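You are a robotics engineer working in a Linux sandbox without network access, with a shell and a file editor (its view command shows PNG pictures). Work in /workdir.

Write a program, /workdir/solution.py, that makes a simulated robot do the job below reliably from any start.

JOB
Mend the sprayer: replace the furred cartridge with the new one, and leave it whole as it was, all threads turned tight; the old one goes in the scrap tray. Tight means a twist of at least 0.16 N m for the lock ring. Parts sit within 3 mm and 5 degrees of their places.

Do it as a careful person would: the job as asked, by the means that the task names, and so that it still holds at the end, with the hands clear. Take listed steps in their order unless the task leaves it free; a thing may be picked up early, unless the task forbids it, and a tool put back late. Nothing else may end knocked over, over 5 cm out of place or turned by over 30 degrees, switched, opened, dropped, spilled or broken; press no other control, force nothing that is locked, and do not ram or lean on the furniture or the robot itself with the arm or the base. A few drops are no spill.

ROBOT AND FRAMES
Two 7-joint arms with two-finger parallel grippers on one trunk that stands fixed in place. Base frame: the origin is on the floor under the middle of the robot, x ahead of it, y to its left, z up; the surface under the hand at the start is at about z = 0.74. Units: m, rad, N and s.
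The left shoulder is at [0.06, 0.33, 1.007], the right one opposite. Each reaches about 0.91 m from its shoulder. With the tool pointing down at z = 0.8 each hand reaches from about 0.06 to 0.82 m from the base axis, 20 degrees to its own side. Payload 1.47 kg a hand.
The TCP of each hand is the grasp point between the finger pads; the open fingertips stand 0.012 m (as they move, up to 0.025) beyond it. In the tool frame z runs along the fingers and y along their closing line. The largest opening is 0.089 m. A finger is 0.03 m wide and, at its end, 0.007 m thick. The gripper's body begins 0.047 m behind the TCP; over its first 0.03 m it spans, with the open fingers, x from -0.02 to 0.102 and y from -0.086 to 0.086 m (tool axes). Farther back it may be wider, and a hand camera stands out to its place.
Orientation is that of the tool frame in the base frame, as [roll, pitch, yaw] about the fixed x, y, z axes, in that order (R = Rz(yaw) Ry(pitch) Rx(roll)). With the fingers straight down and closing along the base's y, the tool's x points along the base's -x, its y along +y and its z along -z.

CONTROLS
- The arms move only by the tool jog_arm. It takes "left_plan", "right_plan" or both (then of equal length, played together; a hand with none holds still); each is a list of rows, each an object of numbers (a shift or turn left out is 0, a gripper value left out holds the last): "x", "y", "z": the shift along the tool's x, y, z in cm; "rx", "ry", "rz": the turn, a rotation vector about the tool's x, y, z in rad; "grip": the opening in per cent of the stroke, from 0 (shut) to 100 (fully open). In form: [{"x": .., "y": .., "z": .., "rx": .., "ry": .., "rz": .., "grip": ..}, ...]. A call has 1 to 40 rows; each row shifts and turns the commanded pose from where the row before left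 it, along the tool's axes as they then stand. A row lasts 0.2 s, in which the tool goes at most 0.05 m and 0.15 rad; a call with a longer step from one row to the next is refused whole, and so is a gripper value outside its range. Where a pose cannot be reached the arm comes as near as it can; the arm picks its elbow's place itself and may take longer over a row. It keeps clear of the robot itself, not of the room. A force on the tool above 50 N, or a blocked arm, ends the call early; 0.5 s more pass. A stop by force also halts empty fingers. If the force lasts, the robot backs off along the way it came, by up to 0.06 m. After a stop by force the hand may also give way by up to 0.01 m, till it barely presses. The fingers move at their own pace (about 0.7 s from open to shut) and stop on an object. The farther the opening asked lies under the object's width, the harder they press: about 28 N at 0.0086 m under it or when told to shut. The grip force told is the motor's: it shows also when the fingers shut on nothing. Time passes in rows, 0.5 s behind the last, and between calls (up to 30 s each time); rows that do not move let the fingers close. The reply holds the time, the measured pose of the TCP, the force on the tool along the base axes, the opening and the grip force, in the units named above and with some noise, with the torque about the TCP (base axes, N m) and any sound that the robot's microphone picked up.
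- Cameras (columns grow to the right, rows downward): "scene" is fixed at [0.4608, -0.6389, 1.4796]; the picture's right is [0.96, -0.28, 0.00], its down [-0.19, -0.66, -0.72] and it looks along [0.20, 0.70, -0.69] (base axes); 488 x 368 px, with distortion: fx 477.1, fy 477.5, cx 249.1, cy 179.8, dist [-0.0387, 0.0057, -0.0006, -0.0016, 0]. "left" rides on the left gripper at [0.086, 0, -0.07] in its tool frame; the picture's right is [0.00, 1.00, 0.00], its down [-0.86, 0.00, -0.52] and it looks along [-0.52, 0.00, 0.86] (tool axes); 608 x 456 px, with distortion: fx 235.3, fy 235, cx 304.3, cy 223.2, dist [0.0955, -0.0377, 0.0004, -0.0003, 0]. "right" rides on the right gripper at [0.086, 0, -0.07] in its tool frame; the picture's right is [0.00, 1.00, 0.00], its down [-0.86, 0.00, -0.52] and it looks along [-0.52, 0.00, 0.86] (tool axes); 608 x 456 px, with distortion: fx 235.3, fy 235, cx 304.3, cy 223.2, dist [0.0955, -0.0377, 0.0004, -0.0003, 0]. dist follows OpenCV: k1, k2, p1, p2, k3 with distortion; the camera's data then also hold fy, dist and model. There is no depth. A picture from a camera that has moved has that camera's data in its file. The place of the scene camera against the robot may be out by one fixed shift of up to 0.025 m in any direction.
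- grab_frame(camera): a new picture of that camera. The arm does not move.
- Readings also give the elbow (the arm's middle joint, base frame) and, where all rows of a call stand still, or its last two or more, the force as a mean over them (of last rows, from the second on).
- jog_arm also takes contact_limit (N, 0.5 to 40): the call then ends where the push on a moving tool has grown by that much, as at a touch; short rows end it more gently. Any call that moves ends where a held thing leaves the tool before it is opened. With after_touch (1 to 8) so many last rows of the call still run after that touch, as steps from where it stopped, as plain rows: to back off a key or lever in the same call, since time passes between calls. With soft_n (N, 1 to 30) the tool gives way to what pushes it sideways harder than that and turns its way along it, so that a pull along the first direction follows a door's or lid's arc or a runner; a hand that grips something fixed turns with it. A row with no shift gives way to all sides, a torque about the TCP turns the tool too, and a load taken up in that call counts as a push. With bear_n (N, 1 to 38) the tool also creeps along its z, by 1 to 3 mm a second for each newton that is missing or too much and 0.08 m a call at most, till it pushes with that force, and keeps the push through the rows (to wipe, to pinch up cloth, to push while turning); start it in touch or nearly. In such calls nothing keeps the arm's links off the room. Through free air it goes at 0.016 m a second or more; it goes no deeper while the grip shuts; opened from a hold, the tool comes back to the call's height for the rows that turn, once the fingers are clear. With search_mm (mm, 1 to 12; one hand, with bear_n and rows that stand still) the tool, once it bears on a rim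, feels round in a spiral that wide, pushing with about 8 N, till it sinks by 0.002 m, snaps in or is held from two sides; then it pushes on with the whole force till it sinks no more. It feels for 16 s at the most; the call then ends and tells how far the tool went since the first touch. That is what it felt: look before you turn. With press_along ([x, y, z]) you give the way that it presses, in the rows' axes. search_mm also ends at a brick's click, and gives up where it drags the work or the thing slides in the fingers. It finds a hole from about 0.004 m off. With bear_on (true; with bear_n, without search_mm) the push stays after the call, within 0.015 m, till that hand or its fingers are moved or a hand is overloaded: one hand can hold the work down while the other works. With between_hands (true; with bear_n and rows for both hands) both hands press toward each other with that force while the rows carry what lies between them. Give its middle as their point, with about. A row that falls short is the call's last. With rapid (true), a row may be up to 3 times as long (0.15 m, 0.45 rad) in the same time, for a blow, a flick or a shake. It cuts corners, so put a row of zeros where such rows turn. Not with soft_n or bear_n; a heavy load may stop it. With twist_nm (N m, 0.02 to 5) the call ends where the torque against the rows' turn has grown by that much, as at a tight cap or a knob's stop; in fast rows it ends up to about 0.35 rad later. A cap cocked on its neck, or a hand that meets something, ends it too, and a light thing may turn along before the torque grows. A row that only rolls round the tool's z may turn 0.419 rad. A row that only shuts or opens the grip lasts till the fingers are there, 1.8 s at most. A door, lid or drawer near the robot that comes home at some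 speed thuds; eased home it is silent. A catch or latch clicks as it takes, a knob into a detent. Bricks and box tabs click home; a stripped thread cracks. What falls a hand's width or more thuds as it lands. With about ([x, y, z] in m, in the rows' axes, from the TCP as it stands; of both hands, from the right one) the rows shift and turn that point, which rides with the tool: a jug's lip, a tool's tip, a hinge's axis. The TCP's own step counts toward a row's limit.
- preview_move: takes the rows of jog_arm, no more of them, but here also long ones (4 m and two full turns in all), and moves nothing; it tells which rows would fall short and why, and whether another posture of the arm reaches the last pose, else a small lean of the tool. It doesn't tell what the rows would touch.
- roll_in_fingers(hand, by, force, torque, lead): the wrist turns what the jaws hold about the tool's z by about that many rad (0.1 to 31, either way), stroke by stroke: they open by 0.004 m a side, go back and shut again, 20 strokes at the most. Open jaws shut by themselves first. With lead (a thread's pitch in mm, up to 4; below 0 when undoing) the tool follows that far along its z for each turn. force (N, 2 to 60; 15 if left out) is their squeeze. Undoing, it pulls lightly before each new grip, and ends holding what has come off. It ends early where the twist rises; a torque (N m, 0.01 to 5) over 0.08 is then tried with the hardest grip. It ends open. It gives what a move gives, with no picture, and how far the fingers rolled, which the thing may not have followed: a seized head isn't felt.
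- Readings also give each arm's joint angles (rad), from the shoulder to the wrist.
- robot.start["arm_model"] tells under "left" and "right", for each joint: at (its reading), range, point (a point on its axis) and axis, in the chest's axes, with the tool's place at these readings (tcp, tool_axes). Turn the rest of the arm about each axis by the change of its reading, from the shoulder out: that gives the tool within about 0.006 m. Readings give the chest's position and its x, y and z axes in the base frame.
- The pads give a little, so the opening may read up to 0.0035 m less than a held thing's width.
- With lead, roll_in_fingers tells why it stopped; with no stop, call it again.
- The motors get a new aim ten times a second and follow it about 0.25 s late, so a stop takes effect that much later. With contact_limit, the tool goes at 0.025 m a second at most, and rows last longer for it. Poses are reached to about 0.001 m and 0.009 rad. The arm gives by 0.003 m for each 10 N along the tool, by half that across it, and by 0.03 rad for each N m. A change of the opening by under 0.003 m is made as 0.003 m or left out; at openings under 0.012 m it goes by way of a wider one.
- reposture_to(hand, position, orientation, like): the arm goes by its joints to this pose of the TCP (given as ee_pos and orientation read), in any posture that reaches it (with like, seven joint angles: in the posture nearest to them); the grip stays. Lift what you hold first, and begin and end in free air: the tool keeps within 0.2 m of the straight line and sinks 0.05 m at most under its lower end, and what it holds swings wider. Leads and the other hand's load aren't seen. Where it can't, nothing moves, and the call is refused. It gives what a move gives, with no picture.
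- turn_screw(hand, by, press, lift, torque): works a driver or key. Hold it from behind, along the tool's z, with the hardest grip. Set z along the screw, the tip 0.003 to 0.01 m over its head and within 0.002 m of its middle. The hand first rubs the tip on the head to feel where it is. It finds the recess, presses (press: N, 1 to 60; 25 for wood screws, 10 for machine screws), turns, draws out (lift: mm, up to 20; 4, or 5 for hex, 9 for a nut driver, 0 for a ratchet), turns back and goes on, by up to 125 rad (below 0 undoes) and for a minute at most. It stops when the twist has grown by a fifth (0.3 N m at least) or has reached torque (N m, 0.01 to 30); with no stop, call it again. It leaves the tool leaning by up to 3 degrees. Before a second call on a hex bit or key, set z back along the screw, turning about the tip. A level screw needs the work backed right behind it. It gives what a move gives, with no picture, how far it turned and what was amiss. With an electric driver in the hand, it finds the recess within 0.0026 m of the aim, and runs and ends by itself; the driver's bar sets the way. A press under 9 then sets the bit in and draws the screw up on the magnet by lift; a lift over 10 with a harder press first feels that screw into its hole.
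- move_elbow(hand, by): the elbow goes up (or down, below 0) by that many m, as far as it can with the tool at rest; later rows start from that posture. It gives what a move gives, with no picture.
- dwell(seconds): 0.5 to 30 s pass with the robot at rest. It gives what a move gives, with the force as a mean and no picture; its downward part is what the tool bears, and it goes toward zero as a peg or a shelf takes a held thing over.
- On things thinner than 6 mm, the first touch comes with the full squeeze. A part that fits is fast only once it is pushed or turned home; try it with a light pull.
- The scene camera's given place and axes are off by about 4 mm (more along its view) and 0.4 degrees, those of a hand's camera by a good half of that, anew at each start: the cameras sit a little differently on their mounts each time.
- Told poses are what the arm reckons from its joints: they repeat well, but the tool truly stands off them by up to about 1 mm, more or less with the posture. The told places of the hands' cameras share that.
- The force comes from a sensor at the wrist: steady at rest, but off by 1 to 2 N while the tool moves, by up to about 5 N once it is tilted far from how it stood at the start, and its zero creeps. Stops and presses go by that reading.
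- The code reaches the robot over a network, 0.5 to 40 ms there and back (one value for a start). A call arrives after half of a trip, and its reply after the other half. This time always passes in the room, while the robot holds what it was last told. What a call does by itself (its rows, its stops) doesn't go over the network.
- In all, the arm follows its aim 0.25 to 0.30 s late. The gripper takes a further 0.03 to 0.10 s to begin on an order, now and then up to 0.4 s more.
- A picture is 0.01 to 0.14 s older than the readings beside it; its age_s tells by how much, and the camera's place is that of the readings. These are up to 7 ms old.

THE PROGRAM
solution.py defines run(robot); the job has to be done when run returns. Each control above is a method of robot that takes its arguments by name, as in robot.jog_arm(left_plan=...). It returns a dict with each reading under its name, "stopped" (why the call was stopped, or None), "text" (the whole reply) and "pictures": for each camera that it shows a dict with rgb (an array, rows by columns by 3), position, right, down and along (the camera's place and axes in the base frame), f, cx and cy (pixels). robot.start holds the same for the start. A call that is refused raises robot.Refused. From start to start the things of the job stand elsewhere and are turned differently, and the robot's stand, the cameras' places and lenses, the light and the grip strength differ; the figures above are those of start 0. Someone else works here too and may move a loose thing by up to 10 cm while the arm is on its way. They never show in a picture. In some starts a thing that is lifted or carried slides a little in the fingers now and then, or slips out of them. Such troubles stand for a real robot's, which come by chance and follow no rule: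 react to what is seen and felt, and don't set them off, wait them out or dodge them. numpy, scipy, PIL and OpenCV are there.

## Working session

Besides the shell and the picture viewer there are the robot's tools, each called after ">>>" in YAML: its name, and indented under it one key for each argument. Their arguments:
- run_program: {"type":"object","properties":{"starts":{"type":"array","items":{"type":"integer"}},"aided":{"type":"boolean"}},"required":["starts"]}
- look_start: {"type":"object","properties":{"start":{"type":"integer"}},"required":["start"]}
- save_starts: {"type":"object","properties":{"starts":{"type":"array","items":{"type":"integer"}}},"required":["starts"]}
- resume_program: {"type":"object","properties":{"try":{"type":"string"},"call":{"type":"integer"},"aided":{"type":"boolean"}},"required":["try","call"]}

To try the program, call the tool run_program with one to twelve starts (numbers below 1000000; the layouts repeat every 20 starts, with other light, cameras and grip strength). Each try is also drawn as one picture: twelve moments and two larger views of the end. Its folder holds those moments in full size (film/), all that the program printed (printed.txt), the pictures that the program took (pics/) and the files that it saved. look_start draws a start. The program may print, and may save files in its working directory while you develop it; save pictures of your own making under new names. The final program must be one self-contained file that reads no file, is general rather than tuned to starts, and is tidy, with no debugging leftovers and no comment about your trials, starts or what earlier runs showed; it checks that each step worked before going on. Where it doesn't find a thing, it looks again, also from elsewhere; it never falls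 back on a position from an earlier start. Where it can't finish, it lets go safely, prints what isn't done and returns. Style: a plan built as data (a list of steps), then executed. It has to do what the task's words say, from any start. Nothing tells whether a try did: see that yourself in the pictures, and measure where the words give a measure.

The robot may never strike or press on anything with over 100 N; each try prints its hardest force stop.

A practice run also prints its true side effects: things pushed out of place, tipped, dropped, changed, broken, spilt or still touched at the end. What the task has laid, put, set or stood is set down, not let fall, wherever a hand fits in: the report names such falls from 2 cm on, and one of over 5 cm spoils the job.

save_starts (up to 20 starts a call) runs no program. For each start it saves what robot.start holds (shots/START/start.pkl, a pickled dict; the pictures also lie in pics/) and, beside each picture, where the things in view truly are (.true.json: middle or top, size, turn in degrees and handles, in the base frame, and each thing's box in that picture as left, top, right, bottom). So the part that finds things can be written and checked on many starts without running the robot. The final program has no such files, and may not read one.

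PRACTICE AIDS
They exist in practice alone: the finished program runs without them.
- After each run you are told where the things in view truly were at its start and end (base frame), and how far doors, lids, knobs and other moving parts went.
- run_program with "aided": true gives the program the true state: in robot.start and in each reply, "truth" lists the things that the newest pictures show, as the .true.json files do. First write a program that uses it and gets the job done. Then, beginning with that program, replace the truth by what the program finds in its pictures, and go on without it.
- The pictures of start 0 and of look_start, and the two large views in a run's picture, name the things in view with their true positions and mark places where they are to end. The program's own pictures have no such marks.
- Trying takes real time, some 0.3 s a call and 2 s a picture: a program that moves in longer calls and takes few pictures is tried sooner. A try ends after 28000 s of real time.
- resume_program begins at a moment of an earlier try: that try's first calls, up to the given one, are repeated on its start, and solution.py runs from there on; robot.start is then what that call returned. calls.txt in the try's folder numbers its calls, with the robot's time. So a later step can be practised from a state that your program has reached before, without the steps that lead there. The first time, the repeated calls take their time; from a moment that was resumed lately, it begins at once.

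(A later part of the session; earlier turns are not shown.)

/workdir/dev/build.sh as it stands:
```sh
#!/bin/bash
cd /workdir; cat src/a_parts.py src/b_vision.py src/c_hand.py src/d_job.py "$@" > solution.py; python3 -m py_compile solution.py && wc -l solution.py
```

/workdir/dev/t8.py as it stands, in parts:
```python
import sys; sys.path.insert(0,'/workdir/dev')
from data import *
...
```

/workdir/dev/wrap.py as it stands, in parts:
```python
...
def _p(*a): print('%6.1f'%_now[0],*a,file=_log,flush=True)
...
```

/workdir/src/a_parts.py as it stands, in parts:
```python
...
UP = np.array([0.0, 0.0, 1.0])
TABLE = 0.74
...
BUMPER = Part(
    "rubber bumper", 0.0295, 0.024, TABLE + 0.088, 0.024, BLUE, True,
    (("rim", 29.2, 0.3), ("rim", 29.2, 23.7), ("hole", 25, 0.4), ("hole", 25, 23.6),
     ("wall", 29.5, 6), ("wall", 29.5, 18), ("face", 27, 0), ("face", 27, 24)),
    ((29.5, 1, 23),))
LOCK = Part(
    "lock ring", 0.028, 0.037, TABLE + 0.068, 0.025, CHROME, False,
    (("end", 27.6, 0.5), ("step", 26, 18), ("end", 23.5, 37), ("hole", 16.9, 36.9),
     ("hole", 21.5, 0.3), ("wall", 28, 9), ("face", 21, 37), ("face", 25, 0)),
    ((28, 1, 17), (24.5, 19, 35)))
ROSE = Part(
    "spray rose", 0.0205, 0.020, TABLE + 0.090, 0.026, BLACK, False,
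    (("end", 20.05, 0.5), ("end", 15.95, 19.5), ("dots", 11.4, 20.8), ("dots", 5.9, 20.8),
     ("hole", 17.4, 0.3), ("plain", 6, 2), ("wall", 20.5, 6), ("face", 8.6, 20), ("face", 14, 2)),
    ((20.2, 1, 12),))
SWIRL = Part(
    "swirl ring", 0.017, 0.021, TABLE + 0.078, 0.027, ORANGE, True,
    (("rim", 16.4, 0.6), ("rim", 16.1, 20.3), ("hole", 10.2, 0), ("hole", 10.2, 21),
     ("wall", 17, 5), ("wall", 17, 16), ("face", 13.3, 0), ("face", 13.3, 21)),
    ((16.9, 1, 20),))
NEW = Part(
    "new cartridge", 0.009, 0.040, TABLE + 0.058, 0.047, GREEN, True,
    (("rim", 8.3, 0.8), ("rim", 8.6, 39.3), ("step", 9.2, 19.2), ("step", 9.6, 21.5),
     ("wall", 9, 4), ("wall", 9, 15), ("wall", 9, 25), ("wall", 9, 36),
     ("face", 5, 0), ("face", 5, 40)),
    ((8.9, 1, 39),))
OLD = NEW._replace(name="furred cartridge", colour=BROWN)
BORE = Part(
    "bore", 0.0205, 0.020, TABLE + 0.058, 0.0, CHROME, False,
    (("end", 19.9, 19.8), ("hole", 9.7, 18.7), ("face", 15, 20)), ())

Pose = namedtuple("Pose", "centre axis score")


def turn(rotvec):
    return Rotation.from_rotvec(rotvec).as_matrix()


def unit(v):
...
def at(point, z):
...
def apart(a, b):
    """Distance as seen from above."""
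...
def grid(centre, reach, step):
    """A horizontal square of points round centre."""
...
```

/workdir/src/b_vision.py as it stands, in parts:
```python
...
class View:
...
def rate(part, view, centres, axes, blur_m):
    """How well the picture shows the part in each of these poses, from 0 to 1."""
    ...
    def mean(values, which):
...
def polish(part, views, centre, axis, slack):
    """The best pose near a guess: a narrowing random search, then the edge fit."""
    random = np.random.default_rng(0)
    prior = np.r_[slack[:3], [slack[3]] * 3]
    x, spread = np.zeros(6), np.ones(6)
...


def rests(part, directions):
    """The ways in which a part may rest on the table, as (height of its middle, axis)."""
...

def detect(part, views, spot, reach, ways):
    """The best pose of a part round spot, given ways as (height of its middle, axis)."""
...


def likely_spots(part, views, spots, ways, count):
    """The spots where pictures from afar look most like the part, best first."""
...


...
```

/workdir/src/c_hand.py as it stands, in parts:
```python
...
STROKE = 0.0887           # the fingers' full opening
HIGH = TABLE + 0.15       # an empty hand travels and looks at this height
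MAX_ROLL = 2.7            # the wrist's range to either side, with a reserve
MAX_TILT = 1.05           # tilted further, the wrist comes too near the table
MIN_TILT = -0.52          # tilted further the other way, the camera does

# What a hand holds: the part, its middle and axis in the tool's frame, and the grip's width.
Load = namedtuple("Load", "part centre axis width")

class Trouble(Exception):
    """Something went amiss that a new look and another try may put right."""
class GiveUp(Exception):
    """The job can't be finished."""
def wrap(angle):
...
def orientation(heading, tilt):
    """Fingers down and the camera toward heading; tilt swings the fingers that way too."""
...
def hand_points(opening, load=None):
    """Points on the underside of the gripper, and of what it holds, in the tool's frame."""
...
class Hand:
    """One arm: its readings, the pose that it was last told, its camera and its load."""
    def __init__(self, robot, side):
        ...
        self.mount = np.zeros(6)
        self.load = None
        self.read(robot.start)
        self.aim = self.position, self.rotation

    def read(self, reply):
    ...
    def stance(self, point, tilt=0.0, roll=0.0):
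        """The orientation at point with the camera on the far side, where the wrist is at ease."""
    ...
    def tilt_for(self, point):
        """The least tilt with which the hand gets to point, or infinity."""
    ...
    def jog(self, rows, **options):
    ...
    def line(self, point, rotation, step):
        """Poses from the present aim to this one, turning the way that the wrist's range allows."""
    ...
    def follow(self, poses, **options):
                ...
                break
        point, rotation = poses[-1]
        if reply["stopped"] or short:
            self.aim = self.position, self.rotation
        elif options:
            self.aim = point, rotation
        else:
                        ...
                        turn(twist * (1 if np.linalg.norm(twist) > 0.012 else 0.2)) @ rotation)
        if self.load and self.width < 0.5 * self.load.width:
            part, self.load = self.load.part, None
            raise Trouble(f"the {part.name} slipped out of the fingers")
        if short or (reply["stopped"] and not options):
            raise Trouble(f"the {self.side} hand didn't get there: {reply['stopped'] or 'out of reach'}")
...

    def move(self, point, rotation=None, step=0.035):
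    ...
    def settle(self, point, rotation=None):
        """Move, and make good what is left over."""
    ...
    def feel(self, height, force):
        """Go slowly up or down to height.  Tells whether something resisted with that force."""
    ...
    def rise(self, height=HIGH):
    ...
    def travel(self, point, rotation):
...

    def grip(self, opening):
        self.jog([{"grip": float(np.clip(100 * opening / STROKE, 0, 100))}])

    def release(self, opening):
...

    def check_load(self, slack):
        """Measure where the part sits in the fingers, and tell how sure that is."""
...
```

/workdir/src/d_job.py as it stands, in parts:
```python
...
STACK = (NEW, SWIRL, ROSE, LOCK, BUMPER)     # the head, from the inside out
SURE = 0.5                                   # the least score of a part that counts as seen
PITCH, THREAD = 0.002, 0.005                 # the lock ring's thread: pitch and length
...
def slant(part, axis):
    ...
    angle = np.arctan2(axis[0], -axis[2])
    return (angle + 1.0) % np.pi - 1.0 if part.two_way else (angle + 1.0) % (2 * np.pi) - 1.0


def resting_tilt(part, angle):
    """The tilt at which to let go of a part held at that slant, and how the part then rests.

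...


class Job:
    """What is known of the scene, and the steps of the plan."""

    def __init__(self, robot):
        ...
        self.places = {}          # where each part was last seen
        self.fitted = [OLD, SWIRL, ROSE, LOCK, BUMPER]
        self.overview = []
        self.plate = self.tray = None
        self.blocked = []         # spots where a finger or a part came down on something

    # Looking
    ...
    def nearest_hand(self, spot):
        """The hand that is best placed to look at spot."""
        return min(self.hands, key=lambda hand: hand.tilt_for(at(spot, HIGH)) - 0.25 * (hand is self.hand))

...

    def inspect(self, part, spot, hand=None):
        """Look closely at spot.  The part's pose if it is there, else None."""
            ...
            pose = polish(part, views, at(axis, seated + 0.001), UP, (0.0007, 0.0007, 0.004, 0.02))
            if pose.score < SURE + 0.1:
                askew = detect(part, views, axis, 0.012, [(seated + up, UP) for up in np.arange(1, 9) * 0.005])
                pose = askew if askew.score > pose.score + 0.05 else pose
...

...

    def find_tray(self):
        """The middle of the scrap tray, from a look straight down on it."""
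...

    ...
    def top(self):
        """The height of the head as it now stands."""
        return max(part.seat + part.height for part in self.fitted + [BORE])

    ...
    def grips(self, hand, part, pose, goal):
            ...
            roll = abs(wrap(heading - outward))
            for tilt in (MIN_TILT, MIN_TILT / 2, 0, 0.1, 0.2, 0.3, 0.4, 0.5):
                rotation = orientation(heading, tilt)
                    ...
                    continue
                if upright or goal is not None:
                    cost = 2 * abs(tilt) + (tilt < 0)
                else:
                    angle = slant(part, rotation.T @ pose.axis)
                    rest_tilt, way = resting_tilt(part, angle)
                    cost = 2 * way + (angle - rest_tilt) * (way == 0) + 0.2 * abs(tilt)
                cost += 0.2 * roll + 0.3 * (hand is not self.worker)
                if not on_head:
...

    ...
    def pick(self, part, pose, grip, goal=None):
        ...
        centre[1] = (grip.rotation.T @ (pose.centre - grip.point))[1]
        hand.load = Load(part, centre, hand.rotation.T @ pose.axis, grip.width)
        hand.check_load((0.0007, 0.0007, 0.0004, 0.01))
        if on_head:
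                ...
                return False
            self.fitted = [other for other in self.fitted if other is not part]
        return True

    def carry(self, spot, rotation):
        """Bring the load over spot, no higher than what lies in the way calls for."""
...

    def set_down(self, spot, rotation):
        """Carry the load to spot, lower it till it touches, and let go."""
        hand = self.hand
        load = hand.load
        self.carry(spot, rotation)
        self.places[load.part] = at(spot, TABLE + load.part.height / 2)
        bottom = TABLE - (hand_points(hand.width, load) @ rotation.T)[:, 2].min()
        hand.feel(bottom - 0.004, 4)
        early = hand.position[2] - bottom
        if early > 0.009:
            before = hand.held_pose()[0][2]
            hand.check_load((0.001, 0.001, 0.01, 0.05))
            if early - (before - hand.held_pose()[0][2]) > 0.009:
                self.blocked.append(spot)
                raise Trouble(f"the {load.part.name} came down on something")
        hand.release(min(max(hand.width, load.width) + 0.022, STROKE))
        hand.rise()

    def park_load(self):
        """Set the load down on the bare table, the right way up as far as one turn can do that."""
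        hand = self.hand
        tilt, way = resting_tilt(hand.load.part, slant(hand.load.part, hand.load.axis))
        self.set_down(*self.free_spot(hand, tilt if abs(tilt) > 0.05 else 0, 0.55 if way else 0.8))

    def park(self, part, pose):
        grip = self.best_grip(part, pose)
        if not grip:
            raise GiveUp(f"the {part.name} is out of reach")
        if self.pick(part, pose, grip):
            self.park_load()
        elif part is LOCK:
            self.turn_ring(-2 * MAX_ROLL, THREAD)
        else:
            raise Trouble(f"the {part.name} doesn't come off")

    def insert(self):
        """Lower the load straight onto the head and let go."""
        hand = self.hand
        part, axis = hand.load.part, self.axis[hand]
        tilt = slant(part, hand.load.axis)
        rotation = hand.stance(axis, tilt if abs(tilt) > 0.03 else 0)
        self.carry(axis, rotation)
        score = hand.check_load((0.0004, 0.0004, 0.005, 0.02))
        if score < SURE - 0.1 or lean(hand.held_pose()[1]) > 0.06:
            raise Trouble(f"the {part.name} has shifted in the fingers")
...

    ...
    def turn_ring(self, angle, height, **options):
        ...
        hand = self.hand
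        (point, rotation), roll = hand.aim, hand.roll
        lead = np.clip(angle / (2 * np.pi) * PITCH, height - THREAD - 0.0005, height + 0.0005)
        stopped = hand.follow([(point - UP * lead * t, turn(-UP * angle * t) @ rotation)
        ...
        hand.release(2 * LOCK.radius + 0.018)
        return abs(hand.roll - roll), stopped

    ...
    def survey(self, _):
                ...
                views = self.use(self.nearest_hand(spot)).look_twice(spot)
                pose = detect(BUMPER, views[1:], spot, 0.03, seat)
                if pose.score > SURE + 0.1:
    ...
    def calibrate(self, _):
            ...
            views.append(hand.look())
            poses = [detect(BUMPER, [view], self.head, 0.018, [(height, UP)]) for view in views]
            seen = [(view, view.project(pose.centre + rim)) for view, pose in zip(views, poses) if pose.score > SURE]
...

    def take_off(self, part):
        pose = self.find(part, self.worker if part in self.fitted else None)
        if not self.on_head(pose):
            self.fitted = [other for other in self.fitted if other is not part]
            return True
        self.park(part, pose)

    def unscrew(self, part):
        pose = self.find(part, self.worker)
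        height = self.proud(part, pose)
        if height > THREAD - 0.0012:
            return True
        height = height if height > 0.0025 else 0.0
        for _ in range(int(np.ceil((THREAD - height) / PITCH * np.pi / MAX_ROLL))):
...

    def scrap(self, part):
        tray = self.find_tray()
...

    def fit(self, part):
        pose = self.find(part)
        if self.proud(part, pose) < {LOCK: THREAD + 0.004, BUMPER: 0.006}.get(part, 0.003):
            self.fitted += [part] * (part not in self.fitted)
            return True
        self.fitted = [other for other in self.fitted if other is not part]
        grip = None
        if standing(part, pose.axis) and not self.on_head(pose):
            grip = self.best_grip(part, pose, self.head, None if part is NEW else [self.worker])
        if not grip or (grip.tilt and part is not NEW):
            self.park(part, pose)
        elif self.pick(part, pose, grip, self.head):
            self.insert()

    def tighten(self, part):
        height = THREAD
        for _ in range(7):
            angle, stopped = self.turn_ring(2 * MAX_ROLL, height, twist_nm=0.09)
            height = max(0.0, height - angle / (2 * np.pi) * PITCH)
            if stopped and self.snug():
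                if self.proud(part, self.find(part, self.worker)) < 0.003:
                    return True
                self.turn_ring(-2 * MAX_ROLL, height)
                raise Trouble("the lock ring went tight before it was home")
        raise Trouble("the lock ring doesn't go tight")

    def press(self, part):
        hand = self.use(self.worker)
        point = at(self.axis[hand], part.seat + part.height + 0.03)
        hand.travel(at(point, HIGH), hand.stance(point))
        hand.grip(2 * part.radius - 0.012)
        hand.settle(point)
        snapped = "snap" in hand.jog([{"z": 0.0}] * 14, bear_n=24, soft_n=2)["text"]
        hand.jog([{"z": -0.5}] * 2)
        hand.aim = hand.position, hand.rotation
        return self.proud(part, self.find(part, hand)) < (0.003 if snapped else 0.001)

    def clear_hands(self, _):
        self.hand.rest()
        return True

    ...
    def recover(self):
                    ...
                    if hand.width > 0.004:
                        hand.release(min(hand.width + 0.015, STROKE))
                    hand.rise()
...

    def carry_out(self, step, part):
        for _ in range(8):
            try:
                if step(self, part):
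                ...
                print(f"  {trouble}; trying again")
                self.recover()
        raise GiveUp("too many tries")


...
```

View /workdir/pics/v.png

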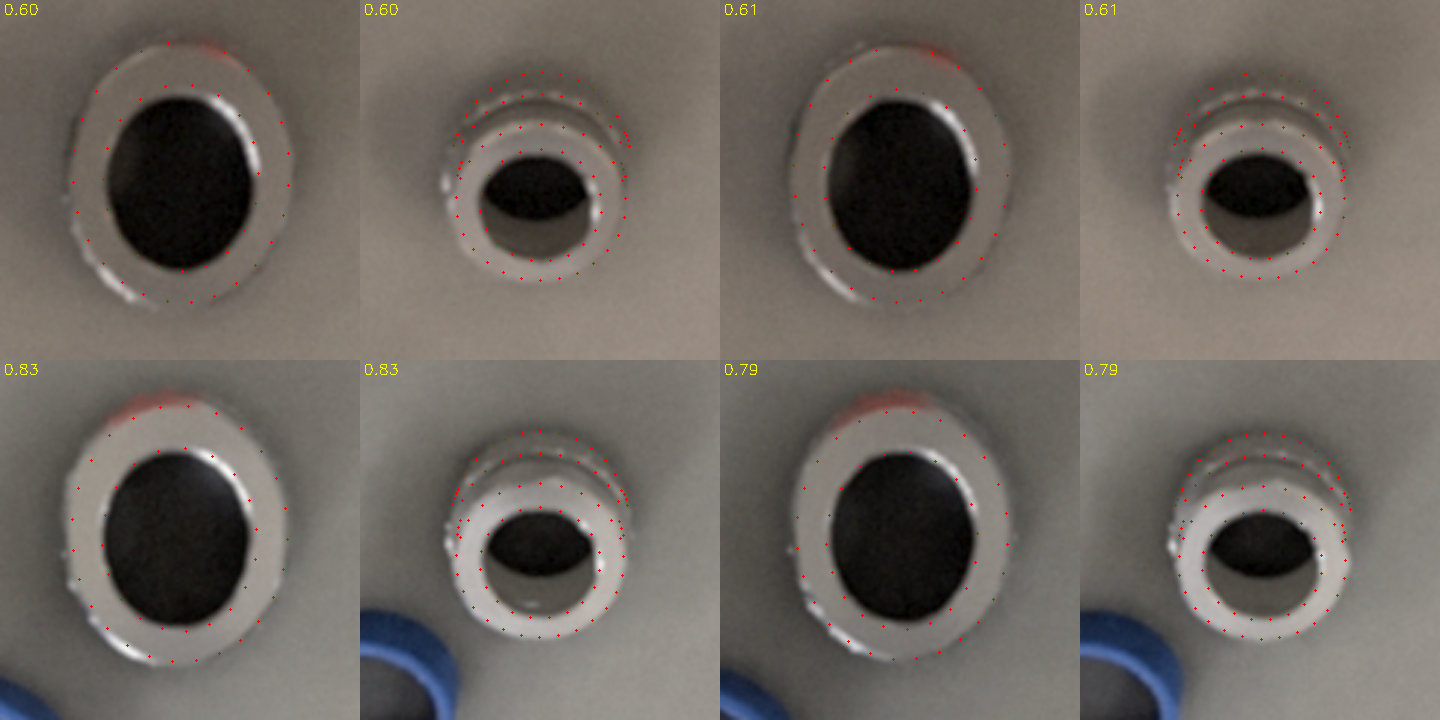

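```bash
cd /workdir; python3 - <<'E'
def sub(s,a,b):
    assert s.count(a)==1,(s.count(a),a)
    return s.replace(a,b)
b=open('src/b_vision.py').read()
i=b.index('def detect('); j=b.index('def likely_spots(')
b=b[:i]+'''def detect(part, views, spots, ways):
    """The best pose of a part over one of spots, given ways as (height of its middle, axis)."""
    found = []
    for height, axis in ways:
        centres = spots.reshape(-1, 3) * [1, 1, 0] + UP * height
        axes = np.broadcast_to(axis, centres.shape)
        scores = np.mean([rate(part, view, centres, axes, 0.0016) for view in views], 0)
        found.append(Pose(centres[scores.argmax()], axis, scores.max()))
    found.sort(key=score_of, reverse=True)
    flat = max((polish(part, views, pose.centre, pose.axis, (0.002, 0.002, 0.003, 0.005 if pose.axis[2] else 0.1))
                for pose in found[:4]), key=score_of)
    askew = max((polish(part, views, pose.centre, pose.axis, (0.003, 0.003, 0.004, 0.2))
                 for pose in found[:2]), key=score_of)
    clearly = askew.score > flat.score + 0.06 and abs(askew.axis @ flat.axis) < np.cos(0.17)
    return askew if clearly else flat


'''+b[j:]
b=sub(b,'''    random = np.random.default_rng(0)
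    prior''','''    random = np.random.default_rng(0)
    prior''')
open('src/b_vision.py','w').write(b)
a=open('src/a_parts.py').read()
a=sub(a,'''Pose = namedtuple("Pose", "centre axis score")

''','''Pose = namedtuple("Pose", "centre axis score")


def score_of(pose):
    return pose.score

''')
open('src/a_parts.py','w').write(a)

c=open('src/c_hand.py').read()
c=sub(c,'''        self.load = None
        self.read(robot.start)''','''        self.load = None
        self.asked = STROKE
        self.read(robot.start)''')
c=sub(c,'''        point, rotation = poses[-1]
        if reply["stopped"] or short:''','''        point, rotation = poses[-1]
        slipped = "left the tool" in (reply["stopped"] or "")
        if slipped:
            self.jog([{"z": 0.0}] * 3)
        if reply["stopped"] or short:''')
c=sub(c,'''        if self.load and self.width < 0.5 * self.load.width:
            part, self.load = self.load.part, None
            raise Trouble(f"the {part.name} slipped out of the fingers")
        if short or (reply["stopped"] and not options):''','''        if self.load and self.width < self.asked + 0.003:
            part, self.load = self.load.part, None
            raise Trouble(f"the {part.name} slipped out of the fingers")
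        if short or slipped or (reply["stopped"] and not options):''')
c=sub(c,'''    def grip(self, opening):
        self.jog([{"grip": float(np.clip(100 * opening / STROKE, 0, 100))}])''','''    def grip(self, opening):
        self.asked = min(opening, STROKE)
        self.jog([{"grip": float(100 * self.asked / STROKE)}])''')
c=sub(c,'''Load = namedtuple("Load", "part centre axis width")''','''Load = namedtuple("Load", "part centre axis")''')
c=sub(c,'''the part, its middle and axis in the tool's frame, and the grip's width.''','''the part, with its middle and axis in the tool's frame.''')
i=c.index('    def check_load(')
c=c[:i]+'''    def check_load(self, slide=0.0):
        """Measure where the part sits in the fingers, if it may have slid down so far.  Tells the score."""
        part, view = self.load.part, self.look()
        centre, axis = self.held_pose()
        slack = (0.0007, 0.0007, 0.0004, 0.01)
        if slide:
            drops = np.arange(-0.004, slide, 0.001)
            centres = centre - UP * drops[:, None]
            scores = rate(part, view, centres, np.broadcast_to(axis, centres.shape), 0.0008) - 3 * abs(drops)
            centre, slack = centres[scores.argmax()], (0.0004, 0.0004, 0.003, 0.02)
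        pose = polish(part, [view], centre, axis, slack)
        self.load = Load(part, self.rotation.T @ (pose.centre - self.position), self.rotation.T @ pose.axis)
        return pose.score
'''
open('src/c_hand.py','w').write(c)

d=open('src/d_job.py').read()
i=d.index('def resting_tilt('); j=d.index('class Job:')
d=d[:i]+'''def overhang(part, angle):
    """How much of a slant is past the hand's tilt, as a share of what the part rights by itself."""
    return abs(angle - np.clip(angle, MIN_TILT, MAX_TILT)) / (0.6 * np.arctan2(2 * part.radius, part.height))


'''+d[j:]
d=sub(d,'''    return (angle + 1.0) % np.pi - 1.0 if part.two_way else (angle + 1.0) % (2 * np.pi) - 1.0''','''    return wrap(2 * (angle - 0.3)) / 2 + 0.3 if part.two_way else angle''')
d=sub(d,'''        return min(self.hands, key=lambda hand: hand.tilt_for(at(spot, HIGH)) - 0.25 * (hand is self.hand))''','''        return min(self.hands, key=lambda hand: hand.tilt_for(at(spot, HIGH)) - 0.25 * (hand is self.worker)
                   - 0.05 * (hand is self.hand))''')
i=d.index('    def inspect('); j=d.index('    def find_tray(')
d=d[:i]+'''    def vacant(self, part, spots):
        """Those of spots where the part could lie: not in the place of the head or of another part."""
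        taken = [self.head] + [place for other, place in self.places.items() if other is not part]
        return spots[apart(spots[..., None, :], taken).min(-1) > 0.012 + part.radius]

    def inspect(self, part, spot, hand=None):
        """Look closely at spot.  The part's pose if it is there, else None."""
        hand = self.use(hand or self.nearest_hand(spot))
        views = hand.look_twice(spot)
        pose = Pose(spot, UP, 0.0)
        others = [(self.vacant(part, grid(spot, 0.036, 0.003)), rests(part, 12))]
        if apart(spot, self.head) < 0.05:
            axis, seated = self.axis[hand], part.seat + part.height / 2
            pose = polish(part, views, at(axis, seated + 0.001), UP, (0.0007, 0.0007, 0.004, 0.02))
            others.append((grid(axis, 0.012, 0.003), [(seated + up, UP) for up in np.arange(1, 9) * 0.005]))
        for spots, ways in others:
            if pose.score < SURE + 0.15 and spots.size:
                other = detect(part, views, spots, ways)
                pose = other if other.score > pose.score + 0.05 else pose
        if pose.score < SURE:
            return None
        if part.two_way and pose.axis[2] < 0:
            pose = pose._replace(axis=-pose.axis)
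        self.places[part] = pose.centre
        return pose

    def find(self, part):
        """The part's pose: where it was, else on the head, else wherever a search turns it up."""
        spot = self.places.pop(part, self.head)
        pose = self.inspect(part, spot)
        if not pose and apart(spot, self.head) >= 0.05:
            pose = self.inspect(part, self.head)
        views = []
        for lookouts in (LOOKOUTS[:1], LOOKOUTS[1:]):
            if not pose:
                views += self.look_over(lookouts)
                spots = likely_spots(part, views, self.vacant(part, self.table()), rests(part, 4), 3 * len(lookouts))
                pose = next(filter(None, (self.inspect(part, spot) for spot in spots)), None)
        if not pose:
            raise GiveUp(f"the {part.name} is nowhere to be seen")
        if not self.on_head(pose):
            self.fitted.discard(part)
        return pose

'''+d[j:]
d=sub(d,'''self.fitted = [OLD, SWIRL, ROSE, LOCK, BUMPER]''','''self.fitted = {OLD, SWIRL, ROSE, LOCK, BUMPER}''')
d=sub(d,'''for part in self.fitted + [BORE])''','''for part in self.fitted | {BORE})''')
d=sub(d,'''            for tilt in (MIN_TILT, MIN_TILT / 2, 0, 0.1, 0.2, 0.3, 0.4, 0.5):''','''            for tilt in (MIN_TILT, MIN_TILT / 2, 0, 0.1, 0.2, 0.3, 0.4, 0.5) + on_side * (0.8, MAX_TILT):''')
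d=sub(d,'''                if upright or goal is not None:
                    cost = 2 * abs(tilt) + (tilt < 0)
                else:
                    angle = slant(part, rotation.T @ pose.axis)
                    rest_tilt, way = resting_tilt(part, angle)
                    cost = 2 * way + (angle - rest_tilt) * (way == 0) + 0.2 * abs(tilt)
''','''                cost = 2 * abs(tilt) + (tilt < 0)
                if on_side and goal is None:
                    cost = 0.3 * abs(tilt) + min(overhang(part, slant(part, rotation.T @ pose.axis)), 2.5)
''')
d=sub(d,'''Load(part, centre, hand.rotation.T @ pose.axis, grip.width)
        hand.check_load((0.0007, 0.0007, 0.0004, 0.01))''','''Load(part, centre, hand.rotation.T @ pose.axis)
        hand.check_load()''')
d=sub(d,'''            self.fitted = [other for other in self.fitted if other is not part]
        return True

    def carry''','''            self.fitted.discard(part)
        return True

    def carry''')
i=d.index('    def set_down('); j=d.index('    def park(self')
d=d[:i]+'''    def set_down(self, spot, rotation):
        """Carry the load to spot, lower it till it touches, and let go."""
        hand = self.hand
        load = hand.load
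        self.carry(spot, rotation)
        self.places[load.part] = at(spot, TABLE + load.part.height / 2)
        hand.feel(TABLE - 0.005 - (hand_points(hand.width, load) @ rotation.T)[:, 2].min(), 4)
        hand.release(hand.width + 0.022)
        hand.rise()

    def hand_over(self):
        """Pass the load to the other hand, which takes it by its other end."""
        giver = self.hand
        taker, = (hand for hand in self.hands if hand is not giver)
        part = giver.load.part
        meeting = np.array([0.42, 0.0, TABLE + 0.25])
        poses = {}
        for hand in (giver, taker):
            rotation = orientation(-np.sign(hand.shoulder[1]) * np.pi / 2, np.pi / 2) @ turn(UP * np.pi / 4)
            poses[hand] = meeting - 0.07 * rotation[:, 2] * (hand is taker), rotation
            hand.rise(meeting[2])
        giver.move(*poses[giver])
        taker.grip(2 * part.radius + 0.022)
        taker.move(*poses[taker])
        centre, axis = giver.held_pose()
        point = centre + axis * (part.hold - part.height / 2)
        taker.settle(point + 0.03 * axis)
        taker.follow(taker.line(point, taker.aim[1], 0.003), contact_limit=5)
        taker.grip(0.0)
        held = abs(taker.width - 2 * part.radius) < 0.005
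        (giver if held else taker).release(STROKE)
        if held:
            taker.load = Load(part, taker.rotation.T @ (centre - taker.position) * [1, 0, 1], -UP)
            self.hand = taker
        for hand in sorted(self.hands, key=lambda hand: hand is self.hand):
            hand.move(hand.aim[0] - 0.07 * hand.aim[1][:, 2])
            hand.rest()
        if not held:
            raise Trouble(f"the {taker.side} hand missed the {part.name}")
        taker.check_load()

    def park_load(self):
        """Set the load down on the bare table: upright, or else near by for another grip."""
        part = self.hand.load.part
        if self.hand.load.axis[2] > 0.8 and not part.two_way:
            self.hand_over()
        angle = slant(part, self.hand.load.axis)
        if overhang(part, angle) > 1:
            self.set_down(*self.free_spot(self.hand, wrap(2 * angle + np.pi) / 2, 0.5))
        else:
            self.set_down(*self.free_spot(self.hand, np.clip(angle, MIN_TILT, MAX_TILT) * (abs(angle) > 0.05), 0.8))

'''+d[j:]
d=sub(d,'''hand.check_load((0.0004, 0.0004, 0.005, 0.02))
        if score''','''hand.check_load(0.016)
        if score''')
d=sub(d,'''            hand.check_load((0.0004, 0.0004, 0.005, 0.02))''','''            hand.check_load(0.03)''')
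d=sub(d,'''        (point, rotation), roll = hand.aim, hand.roll
''','''        (point, rotation), roll = hand.aim, hand.roll
''')
d=sub(d,'''        return abs(hand.roll - roll), stopped''','''        return abs(hand.roll - roll if stopped else angle), stopped''')
d=sub(d,'''detect(BUMPER, views[1:], spot, 0.03, seat)''','''detect(BUMPER, views[1:], grid(spot, 0.03, 0.003), seat)''')
d=sub(d,'''detect(BUMPER, [view], self.head, 0.018, [(height, UP)])''','''detect(BUMPER, [view], grid(self.head, 0.018, 0.003), [(height, UP)])''')
i=d.index('    def take_off('); j=d.index('    def scrap(')
d=d[:i]+'''    def take_off(self, part):
        pose = self.find(part)
        if not self.on_head(pose):
            return True
        self.park(part, pose)

    def unscrew(self, part):
        height = 0.0
        while height < THREAD:
            height += self.turn_ring(-2 * MAX_ROLL, height)[0] / (2 * np.pi) * PITCH
        return self.proud(part, self.find(part)) > THREAD - 0.002

'''+d[j:]
i=d.index('    def fit('); j=d.index('    def clear_hands(')
d=d[:i]+'''    def fit(self, part):
        pose = self.find(part)
        if self.proud(part, pose) < {LOCK: THREAD + 0.004, BUMPER: 0.006}.get(part, 0.003):
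            self.fitted.add(part)
            return True
        self.fitted.discard(part)
        grip = None
        if standing(part, pose.axis) and not self.on_head(pose):
            if self.shaken and part is not NEW:
                self.carry_out(Job.fit, STACK[STACK.index(part) - 1])
                return False
            grip = self.best_grip(part, pose, self.head, None if part is NEW else [self.worker])
        if not grip or (grip.tilt and part is not NEW):
            self.park(part, pose)
        elif self.pick(part, pose, grip, self.head):
            self.insert()

    def tighten(self, part):
        if self.shaken:
            self.carry_out(Job.fit, part)
        height = THREAD
        for _ in range(7):
            angle, stopped = self.turn_ring(2 * MAX_ROLL, height, twist_nm=0.09)
            height = max(0.0, height - angle / (2 * np.pi) * PITCH)
            if stopped and self.snug():
                if self.proud(part, self.find(part)) < 0.004:
                    return True
                self.turn_ring(-2 * MAX_ROLL, height)
                raise Trouble("the lock ring went tight before it was home")
        raise Trouble("the lock ring doesn't go tight")

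    def press(self, part):
        if self.shaken:
            self.carry_out(Job.fit, part)
        hand = self.use(self.worker)
        point = at(self.axis[hand], part.seat + part.height + 0.03)
        hand.travel(at(point, HIGH), hand.stance(point))
        hand.grip(2 * part.radius - 0.012)
        hand.settle(point)
        self.snapped |= "snap" in hand.jog([{"z": 0.0}] * 14, bear_n=24, soft_n=2)["text"]
        for _ in range(3):
            hand.jog([{"z": -0.3}] * 2)
        hand.aim = hand.position, hand.rotation
        if self.proud(part, self.find(part)) > (0.003 if self.snapped else 0.001):
            raise Trouble("the rubber bumper isn't home")
        return True

'''+d[j:]
d=sub(d,'''        self.blocked = []         # spots where a finger or a part came down on something
''','''        self.blocked = []         # spots where a finger came down on something
        self.shaken = False       # whether trouble may have undone the step before
        self.snapped = False      # whether the bumper was heard to go home
''')
d=sub(d,'''                        hand.release(min(hand.width + 0.015, STROKE))''','''                        hand.release(hand.width + 0.015)''')
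d=sub(d,'''    def carry_out(self, step, part):
        for _ in range(8):''','''    def carry_out(self, step, part):
        self.shaken = False
        for _ in range(10):''')
d=sub(d,'''                self.recover()
        raise''','''                self.recover()
                self.shaken = True
        raise''')
d=sub(d,'SURE = 0.5  ','SURE = 0.45 ')
d=d.replace('SURE + 0.1:\n                    self.head','SURE + 0.15:\n                    self.head')
open('src/d_job.py','w').write(d)
E
cat > dev/faults.py <<'E'

# ---- practice only: let go of a part on the way, as a slip would
import zlib
def FAULTS(robot):
    seed=zlib.crc32(np.round(robot.start['left_ee_pos'],3).tobytes()+robot.start['pictures']['scene']['rgb'][::50,::50].tobytes())
    rnd=np.random.default_rng(seed+SALT)
    todo=[(p,ph) for p,ph in CHOICES]
    rnd.shuffle(todo); todo=todo[:COUNT]
    _p('faults',[(p.name,ph) for p,ph in todo])
    follow=Hand.follow
    def f(s,poses,**o):
        if s.load and sys._getframe(1).f_code.co_name=='carry' and len(poses)>4:
            key=(s.load.part,'in' if _step[0].startswith(('fit','press','tigh')) else 'out')
            if key in todo:
                todo.remove(key); k=int(rnd.integers(1,len(poses)-1))
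                follow(s,poses[:k+1]); asked=s.asked
                a,b=poses[k],poses[k+1]; d=100*a[1].T@(b[0]-a[0])*rnd.uniform(0,1)
                if rnd.uniform()<0.5: s.jog([{'ry':float(rnd.uniform(-0.14,0.14)),'rx':float(rnd.uniform(-0.04,0.04))}]*2)
                s.jog([{'x':float(d[0]),'y':float(d[1]),'grip':float(min(100,(s.width+0.012)/STROKE*100))}]*3); s.grip(asked)
                _p('DROP',key[0].name,s.position,'w',s.width)
                s.aim=s.position,s.rotation
                return follow(s,[s.aim,s.aim])
        return follow(s,poses,**o)
    Hand.follow=f
E
cat > dev/cfg.py <<'E'
SALT=0; COUNT=3
CHOICES=[(p,ph) for p in (BUMPER,LOCK,ROSE,SWIRL) for ph in ('in','out')]+[(OLD,'out'),(NEW,'in')]
E
sed -i 's/_spy(Hand,.check_load.,after=lambda s,r,\*a:/_spy(Hand,"check_load",after=lambda s,r,*a:/' dev/wrap.py
dev/build.sh dev/wrap.py dev/faults.py dev/cfg.py; python3 -m pyflakes solution.py 2>&1 | head
```

```text
1280 solution.py
python3.13: No module named pyflakes
```

```bash
cd /workdir; cat > dev/ed.py <<'E'
class F:
    def __init__(s,n): s.p='/workdir/src/'+n if '/' not in n else '/workdir/'+n; s.t=open(s.p).read()
    def sub(s,a,b):
        assert s.t.count(a)==1,(s.t.count(a),a); s.t=s.t.replace(a,b); return s
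    def span(s,a,z,b):
        i=s.t.index(a); j=s.t.index(z,i) if z else len(s.t); s.t=s.t[:i]+b+s.t[j:]; return s
    def save(s): open(s.p,'w').write(s.t)
E
python3 - <<'E'
import sys; sys.path.insert(0,'/workdir/dev')
from ed import F
F('d_job.py').span('''        angle = slant(part, self.hand.load.axis)
        if overhang''','    def park(self','''        tilt, within = slant(part, self.hand.load.axis), 0.8
        if overhang(part, tilt) > 1:
            tilt, within = wrap(2 * tilt + np.pi) / 2, 0.5
        self.set_down(*self.free_spot(self.hand, np.clip(tilt, MIN_TILT, MAX_TILT) * (abs(tilt) > 0.05), within))

''').save()
E
dev/build.sh dev/wrap.py dev/faults.py dev/cfg.py
```

```text
1279 solution.py
```

>>> run_program:
  starts: [0,2,3,4,5,7]
  aided: true

```text
start 0: the program ran to its end; ended at 93 s after 54 calls; force stops 0; side effects: none; picture: runs/017_start0/film.png
truly, at the start (base frame, m): new cartridge middle [0.518, 0.165, 0.764], turned -97.0 degrees; spray rose middle [0.62, 0.03, 0.84], turned -90.0 degrees; lock ring middle [0.62, 0.03, 0.827], turned -90.0 degrees; rubber bumper middle [0.62, 0.03, 0.84], turned -90.0 degrees; spray scrap top [0.64, -0.21, 0.744], turned -90.0 degrees; white parts tray middle [0.593, 0.236, 0.746], turned -97.0 degrees; scrap tray middle [0.64, -0.21, 0.755], turned -90.0 degrees
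truly, at the end (base frame, m): new cartridge middle [0.518, 0.165, 0.764], turned -97.0 degrees; spray rose middle [0.62, 0.03, 0.84], turned -90.0 degrees; lock ring middle [0.62, 0.03, 0.827], turned -90.0 degrees; rubber bumper middle [0.62, 0.03, 0.84], turned -90.0 degrees; spray scrap top [0.64, -0.21, 0.744], turned -90.0 degrees; white parts tray middle [0.593, 0.236, 0.746], turned -97.0 degrees; scrap tray middle [0.64, -0.21, 0.755], turned -90.0 degrees; sprayer leaflet middle [0.916, -0.109, 0.873], turned -85.0 degrees
tion.py", line 1066, in take_off
    self.park(part, pose)
    ~~~~~~~~~^^^^^^^^^^^^
  File "solution.py", line 927, in park
    grip = self.best_grip(part, pose)
  File "solution.py", line 820, in best_grip
    ways = [way for hand in hands or self.hands for way in self.grips(hand, part, pose, goal)]
                                                           ~~~~~~~~~~^^^^^^^^^^^^^^^^^^^^^^^^
  File "solution.py", line 794, in grips
    for tilt in (MIN_TILT, MIN_TILT / 2, 0, 0.1, 0.2, 0.3, 0.4, 0.5) + on_side * (0.8, MAX_TILT):
                                                                       ~~~~~~~~^~~~~~~~~~~~~~~~~
TypeError: can't multiply sequence by non-int of type 'numpy.bool'

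start 2: the program ran to its end; ended at 107 s after 56 calls; force stops 0; side effects: none; picture: runs/017_start2/film.png
truly, at the start (base frame, m): new cartridge middle [0.516, 0.374, 0.764], turned -81.0 degrees; spray rose middle [0.57, 0.18, 0.84], turned -90.0 degrees; lock ring middle [0.57, 0.18, 0.827], turned -90.0 degrees; rubber bumper middle [0.57, 0.18, 0.84], turned -90.0 degrees; spray scrap top [0.59, -0.06, 0.744], turned -90.0 degrees; scrap tray middle [0.59, -0.06, 0.755], turned -90.0 degrees
truly, at the end (base frame, m): new cartridge middle [0.516, 0.374, 0.764], turned -81.0 degrees; spray rose middle [0.57, 0.18, 0.84], turned -90.0 degrees; lock ring middle [0.57, 0.18, 0.827], turned -90.0 degrees; rubber bumper middle [0.57, 0.18, 0.84], turned -90.0 degrees; spray scrap top [0.59, -0.06, 0.744], turned -90.0 degrees; scrap tray middle [0.59, -0.06, 0.755], turned -90.0 degrees; sprayer leaflet middle [0.87, 0.269, 0.873], turned -93.0 degrees; white parts tray middle [0.568, 0.463, 0.746], turned -81.0 degrees
tion.py", line 1066, in take_off
    self.park(part, pose)
    ~~~~~~~~~^^^^^^^^^^^^
  File "solution.py", line 927, in park
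    grip = self.best_grip(part, pose)
  File "solution.py", line 820, in best_grip
    ways = [way for hand in hands or self.hands for way in self.grips(hand, part, pose, goal)]
                                                           ~~~~~~~~~~^^^^^^^^^^^^^^^^^^^^^^^^
  File "solution.py", line 794, in grips
    for tilt in (MIN_TILT, MIN_TILT / 2, 0, 0.1, 0.2, 0.3, 0.4, 0.5) + on_side * (0.8, MAX_TILT):
                                                                       ~~~~~~~~^~~~~~~~~~~~~~~~~
TypeError: can't multiply sequence by non-int of type 'numpy.bool'

start 3: the program ran to its end; ended at 94 s after 54 calls; force stops 0; side effects: none; picture: runs/017_start3/film.png
truly, at the start (base frame, m): new cartridge middle [0.52, 0.203, 0.764], turned -84.0 degrees; spray rose middle [0.62, 0.08, 0.84], turned -90.0 degrees; lock ring middle [0.62, 0.08, 0.827], turned -90.0 degrees; rubber bumper middle [0.62, 0.08, 0.84], turned -90.0 degrees; spray scrap top [0.64, -0.16, 0.744], turned -90.0 degrees; scrap tray middle [0.64, -0.16, 0.755], turned -90.0 degrees; white parts tray middle [0.577, 0.289, 0.746], turned -84.0 degrees
truly, at the end (base frame, m): new cartridge middle [0.52, 0.203, 0.764], turned -84.0 degrees; spray rose middle [0.62, 0.08, 0.84], turned -90.0 degrees; lock ring middle [0.62, 0.08, 0.827], turned -90.0 degrees; rubber bumper middle [0.62, 0.08, 0.84], turned -90.0 degrees; spray scrap top [0.64, -0.16, 0.744], turned -90.0 degrees; white parts tray middle [0.577, 0.289, 0.746], turned -84.0 degrees; scrap tray middle [0.64, -0.16, 0.755], turned -90.0 degrees; sprayer leaflet middle [0.936, -0.051, 0.873], turned -90.0 degrees
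tion.py", line 1066, in take_off
    self.park(part, pose)
    ~~~~~~~~~^^^^^^^^^^^^
  File "solution.py", line 927, in park
    grip = self.best_grip(part, pose)
  File "solution.py", line 820, in best_grip
    ways = [way for hand in hands or self.hands for way in self.grips(hand, part, pose, goal)]
                                                           ~~~~~~~~~~^^^^^^^^^^^^^^^^^^^^^^^^
  File "solution.py", line 794, in grips
    for tilt in (MIN_TILT, MIN_TILT / 2, 0, 0.1, 0.2, 0.3, 0.4, 0.5) + on_side * (0.8, MAX_TILT):
                                                                       ~~~~~~~~^~~~~~~~~~~~~~~~~
TypeError: can't multiply sequence by non-int of type 'numpy.bool'

start 4: the program ran to its end; ended at 93 s after 54 calls; force stops 0; side effects: none; picture: runs/017_start4/film.png
truly, at the start (base frame, m): new cartridge middle [0.54, 0.255, 0.764], turned -71.0 degrees; spray rose middle [0.57, 0.13, 0.84], turned -90.0 degrees; lock ring middle [0.57, 0.13, 0.827], turned -90.0 degrees; rubber bumper middle [0.57, 0.13, 0.84], turned -90.0 degrees; spray scrap top [0.59, -0.11, 0.744], turned -90.0 degrees; white parts tray middle [0.576, 0.352, 0.746], turned -71.0 degrees; scrap tray middle [0.59, -0.11, 0.755], turned -90.0 degrees
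truly, at the end (base frame, m): new cartridge middle [0.54, 0.255, 0.764], turned -71.0 degrees; spray rose middle [0.57, 0.13, 0.84], turned -90.0 degrees; lock ring middle [0.57, 0.13, 0.827], turned -90.0 degrees; rubber bumper middle [0.57, 0.13, 0.84], turned -90.0 degrees; spray scrap top [0.59, -0.11, 0.744], turned -90.0 degrees; white parts tray middle [0.576, 0.352, 0.746], turned -71.0 degrees; scrap tray middle [0.59, -0.11, 0.755], turned -90.0 degrees; sprayer leaflet middle [0.864, 0.116, 0.873], turned -90.0 degrees
tion.py", line 1066, in take_off
    self.park(part, pose)
    ~~~~~~~~~^^^^^^^^^^^^
  File "solution.py", line 927, in park
    grip = self.best_grip(part, pose)
  File "solution.py", line 820, in best_grip
    ways = [way for hand in hands or self.hands for way in self.grips(hand, part, pose, goal)]
                                                           ~~~~~~~~~~^^^^^^^^^^^^^^^^^^^^^^^^
  File "solution.py", line 794, in grips
    for tilt in (MIN_TILT, MIN_TILT / 2, 0, 0.1, 0.2, 0.3, 0.4, 0.5) + on_side * (0.8, MAX_TILT):
                                                                       ~~~~~~~~^~~~~~~~~~~~~~~~~
TypeError: can't multiply sequence by non-int of type 'numpy.bool'

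start 5: the program ran to its end; ended at 94 s after 54 calls; force stops 0; side effects: none; picture: runs/017_start5/film.png
truly, at the start (base frame, m): new cartridge middle [0.507, 0.114, 0.764], turned -83.0 degrees; spray rose middle [0.57, -0.02, 0.84], turned -90.0 degrees; lock ring middle [0.57, -0.02, 0.827], turned -90.0 degrees; rubber bumper middle [0.57, -0.02, 0.84], turned -90.0 degrees; spray scrap top [0.59, -0.26, 0.744], turned -90.0 degrees; scrap tray middle [0.59, -0.26, 0.755], turned -90.0 degrees; white parts tray middle [0.562, 0.201, 0.746], turned -83.0 degrees
truly, at the end (base frame, m): new cartridge middle [0.507, 0.114, 0.764], turned -83.0 degrees; spray rose middle [0.57, -0.02, 0.84], turned -90.0 degrees; lock ring middle [0.57, -0.02, 0.827], turned -90.0 degrees; rubber bumper middle [0.57, -0.02, 0.84], turned -90.0 degrees; white parts tray middle [0.562, 0.201, 0.746], turned -83.0 degrees; scrap tray middle [0.59, -0.26, 0.755], turned -90.0 degrees; sprayer leaflet middle [0.868, -0.001, 0.873], turned -95.0 degrees
tion.py", line 1066, in take_off
    self.park(part, pose)
    ~~~~~~~~~^^^^^^^^^^^^
  File "solution.py", line 927, in park
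    grip = self.best_grip(part, pose)
  File "solution.py", line 820, in best_grip
    ways = [way for hand in hands or self.hands for way in self.grips(hand, part, pose, goal)]
                                                           ~~~~~~~~~~^^^^^^^^^^^^^^^^^^^^^^^^
  File "solution.py", line 794, in grips
    for tilt in (MIN_TILT, MIN_TILT / 2, 0, 0.1, 0.2, 0.3, 0.4, 0.5) + on_side * (0.8, MAX_TILT):
                                                                       ~~~~~~~~^~~~~~~~~~~~~~~~~
TypeError: can't multiply sequence by non-int of type 'numpy.bool'

start 7: the program ran to its end; ended at 104 s after 55 calls; force stops 0; side effects: none; picture: runs/017_start7/film.png
truly, at the start (base frame, m): new cartridge middle [0.613, 0.191, 0.764], turned -114.0 degrees; spray rose middle [0.67, -0.02, 0.84], turned -90.0 degrees; lock ring middle [0.67, -0.02, 0.827], turned -90.0 degrees; rubber bumper middle [0.67, -0.02, 0.84], turned -90.0 degrees; spray scrap top [0.69, -0.26, 0.744], turned -90.0 degrees; scrap tray middle [0.69, -0.26, 0.755], turned -90.0 degrees
truly, at the end (base frame, m): new cartridge middle [0.613, 0.191, 0.764], turned -114.0 degrees; spray rose middle [0.67, -0.02, 0.84], turned -90.0 degrees; lock ring middle [0.67, -0.02, 0.827], turned -90.0 degrees; rubber bumper middle [0.67, -0.02, 0.84], turned -90.0 degrees; spray scrap top [0.69, -0.26, 0.744], turned -90.0 degrees; scrap tray middle [0.69, -0.26, 0.755], turned -90.0 degrees; white parts tray middle [0.704, 0.238, 0.746], turned -114.0 degrees; sprayer leaflet middle [0.983, -0.058, 0.873], turned -90.0 degrees
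tion.py", line 1066, in take_off
    self.park(part, pose)
    ~~~~~~~~~^^^^^^^^^^^^
  File "solution.py", line 927, in park
    grip = self.best_grip(part, pose)
  File "solution.py", line 820, in best_grip
    ways = [way for hand in hands or self.hands for way in self.grips(hand, part, pose, goal)]
                                                           ~~~~~~~~~~^^^^^^^^^^^^^^^^^^^^^^^^
  File "solution.py", line 794, in grips
    for tilt in (MIN_TILT, MIN_TILT / 2, 0, 0.1, 0.2, 0.3, 0.4, 0.5) + on_side * (0.8, MAX_TILT):
                                                                       ~~~~~~~~^~~~~~~~~~~~~~~~~
TypeError: can't multiply sequence by non-int of type 'numpy.bool'
```

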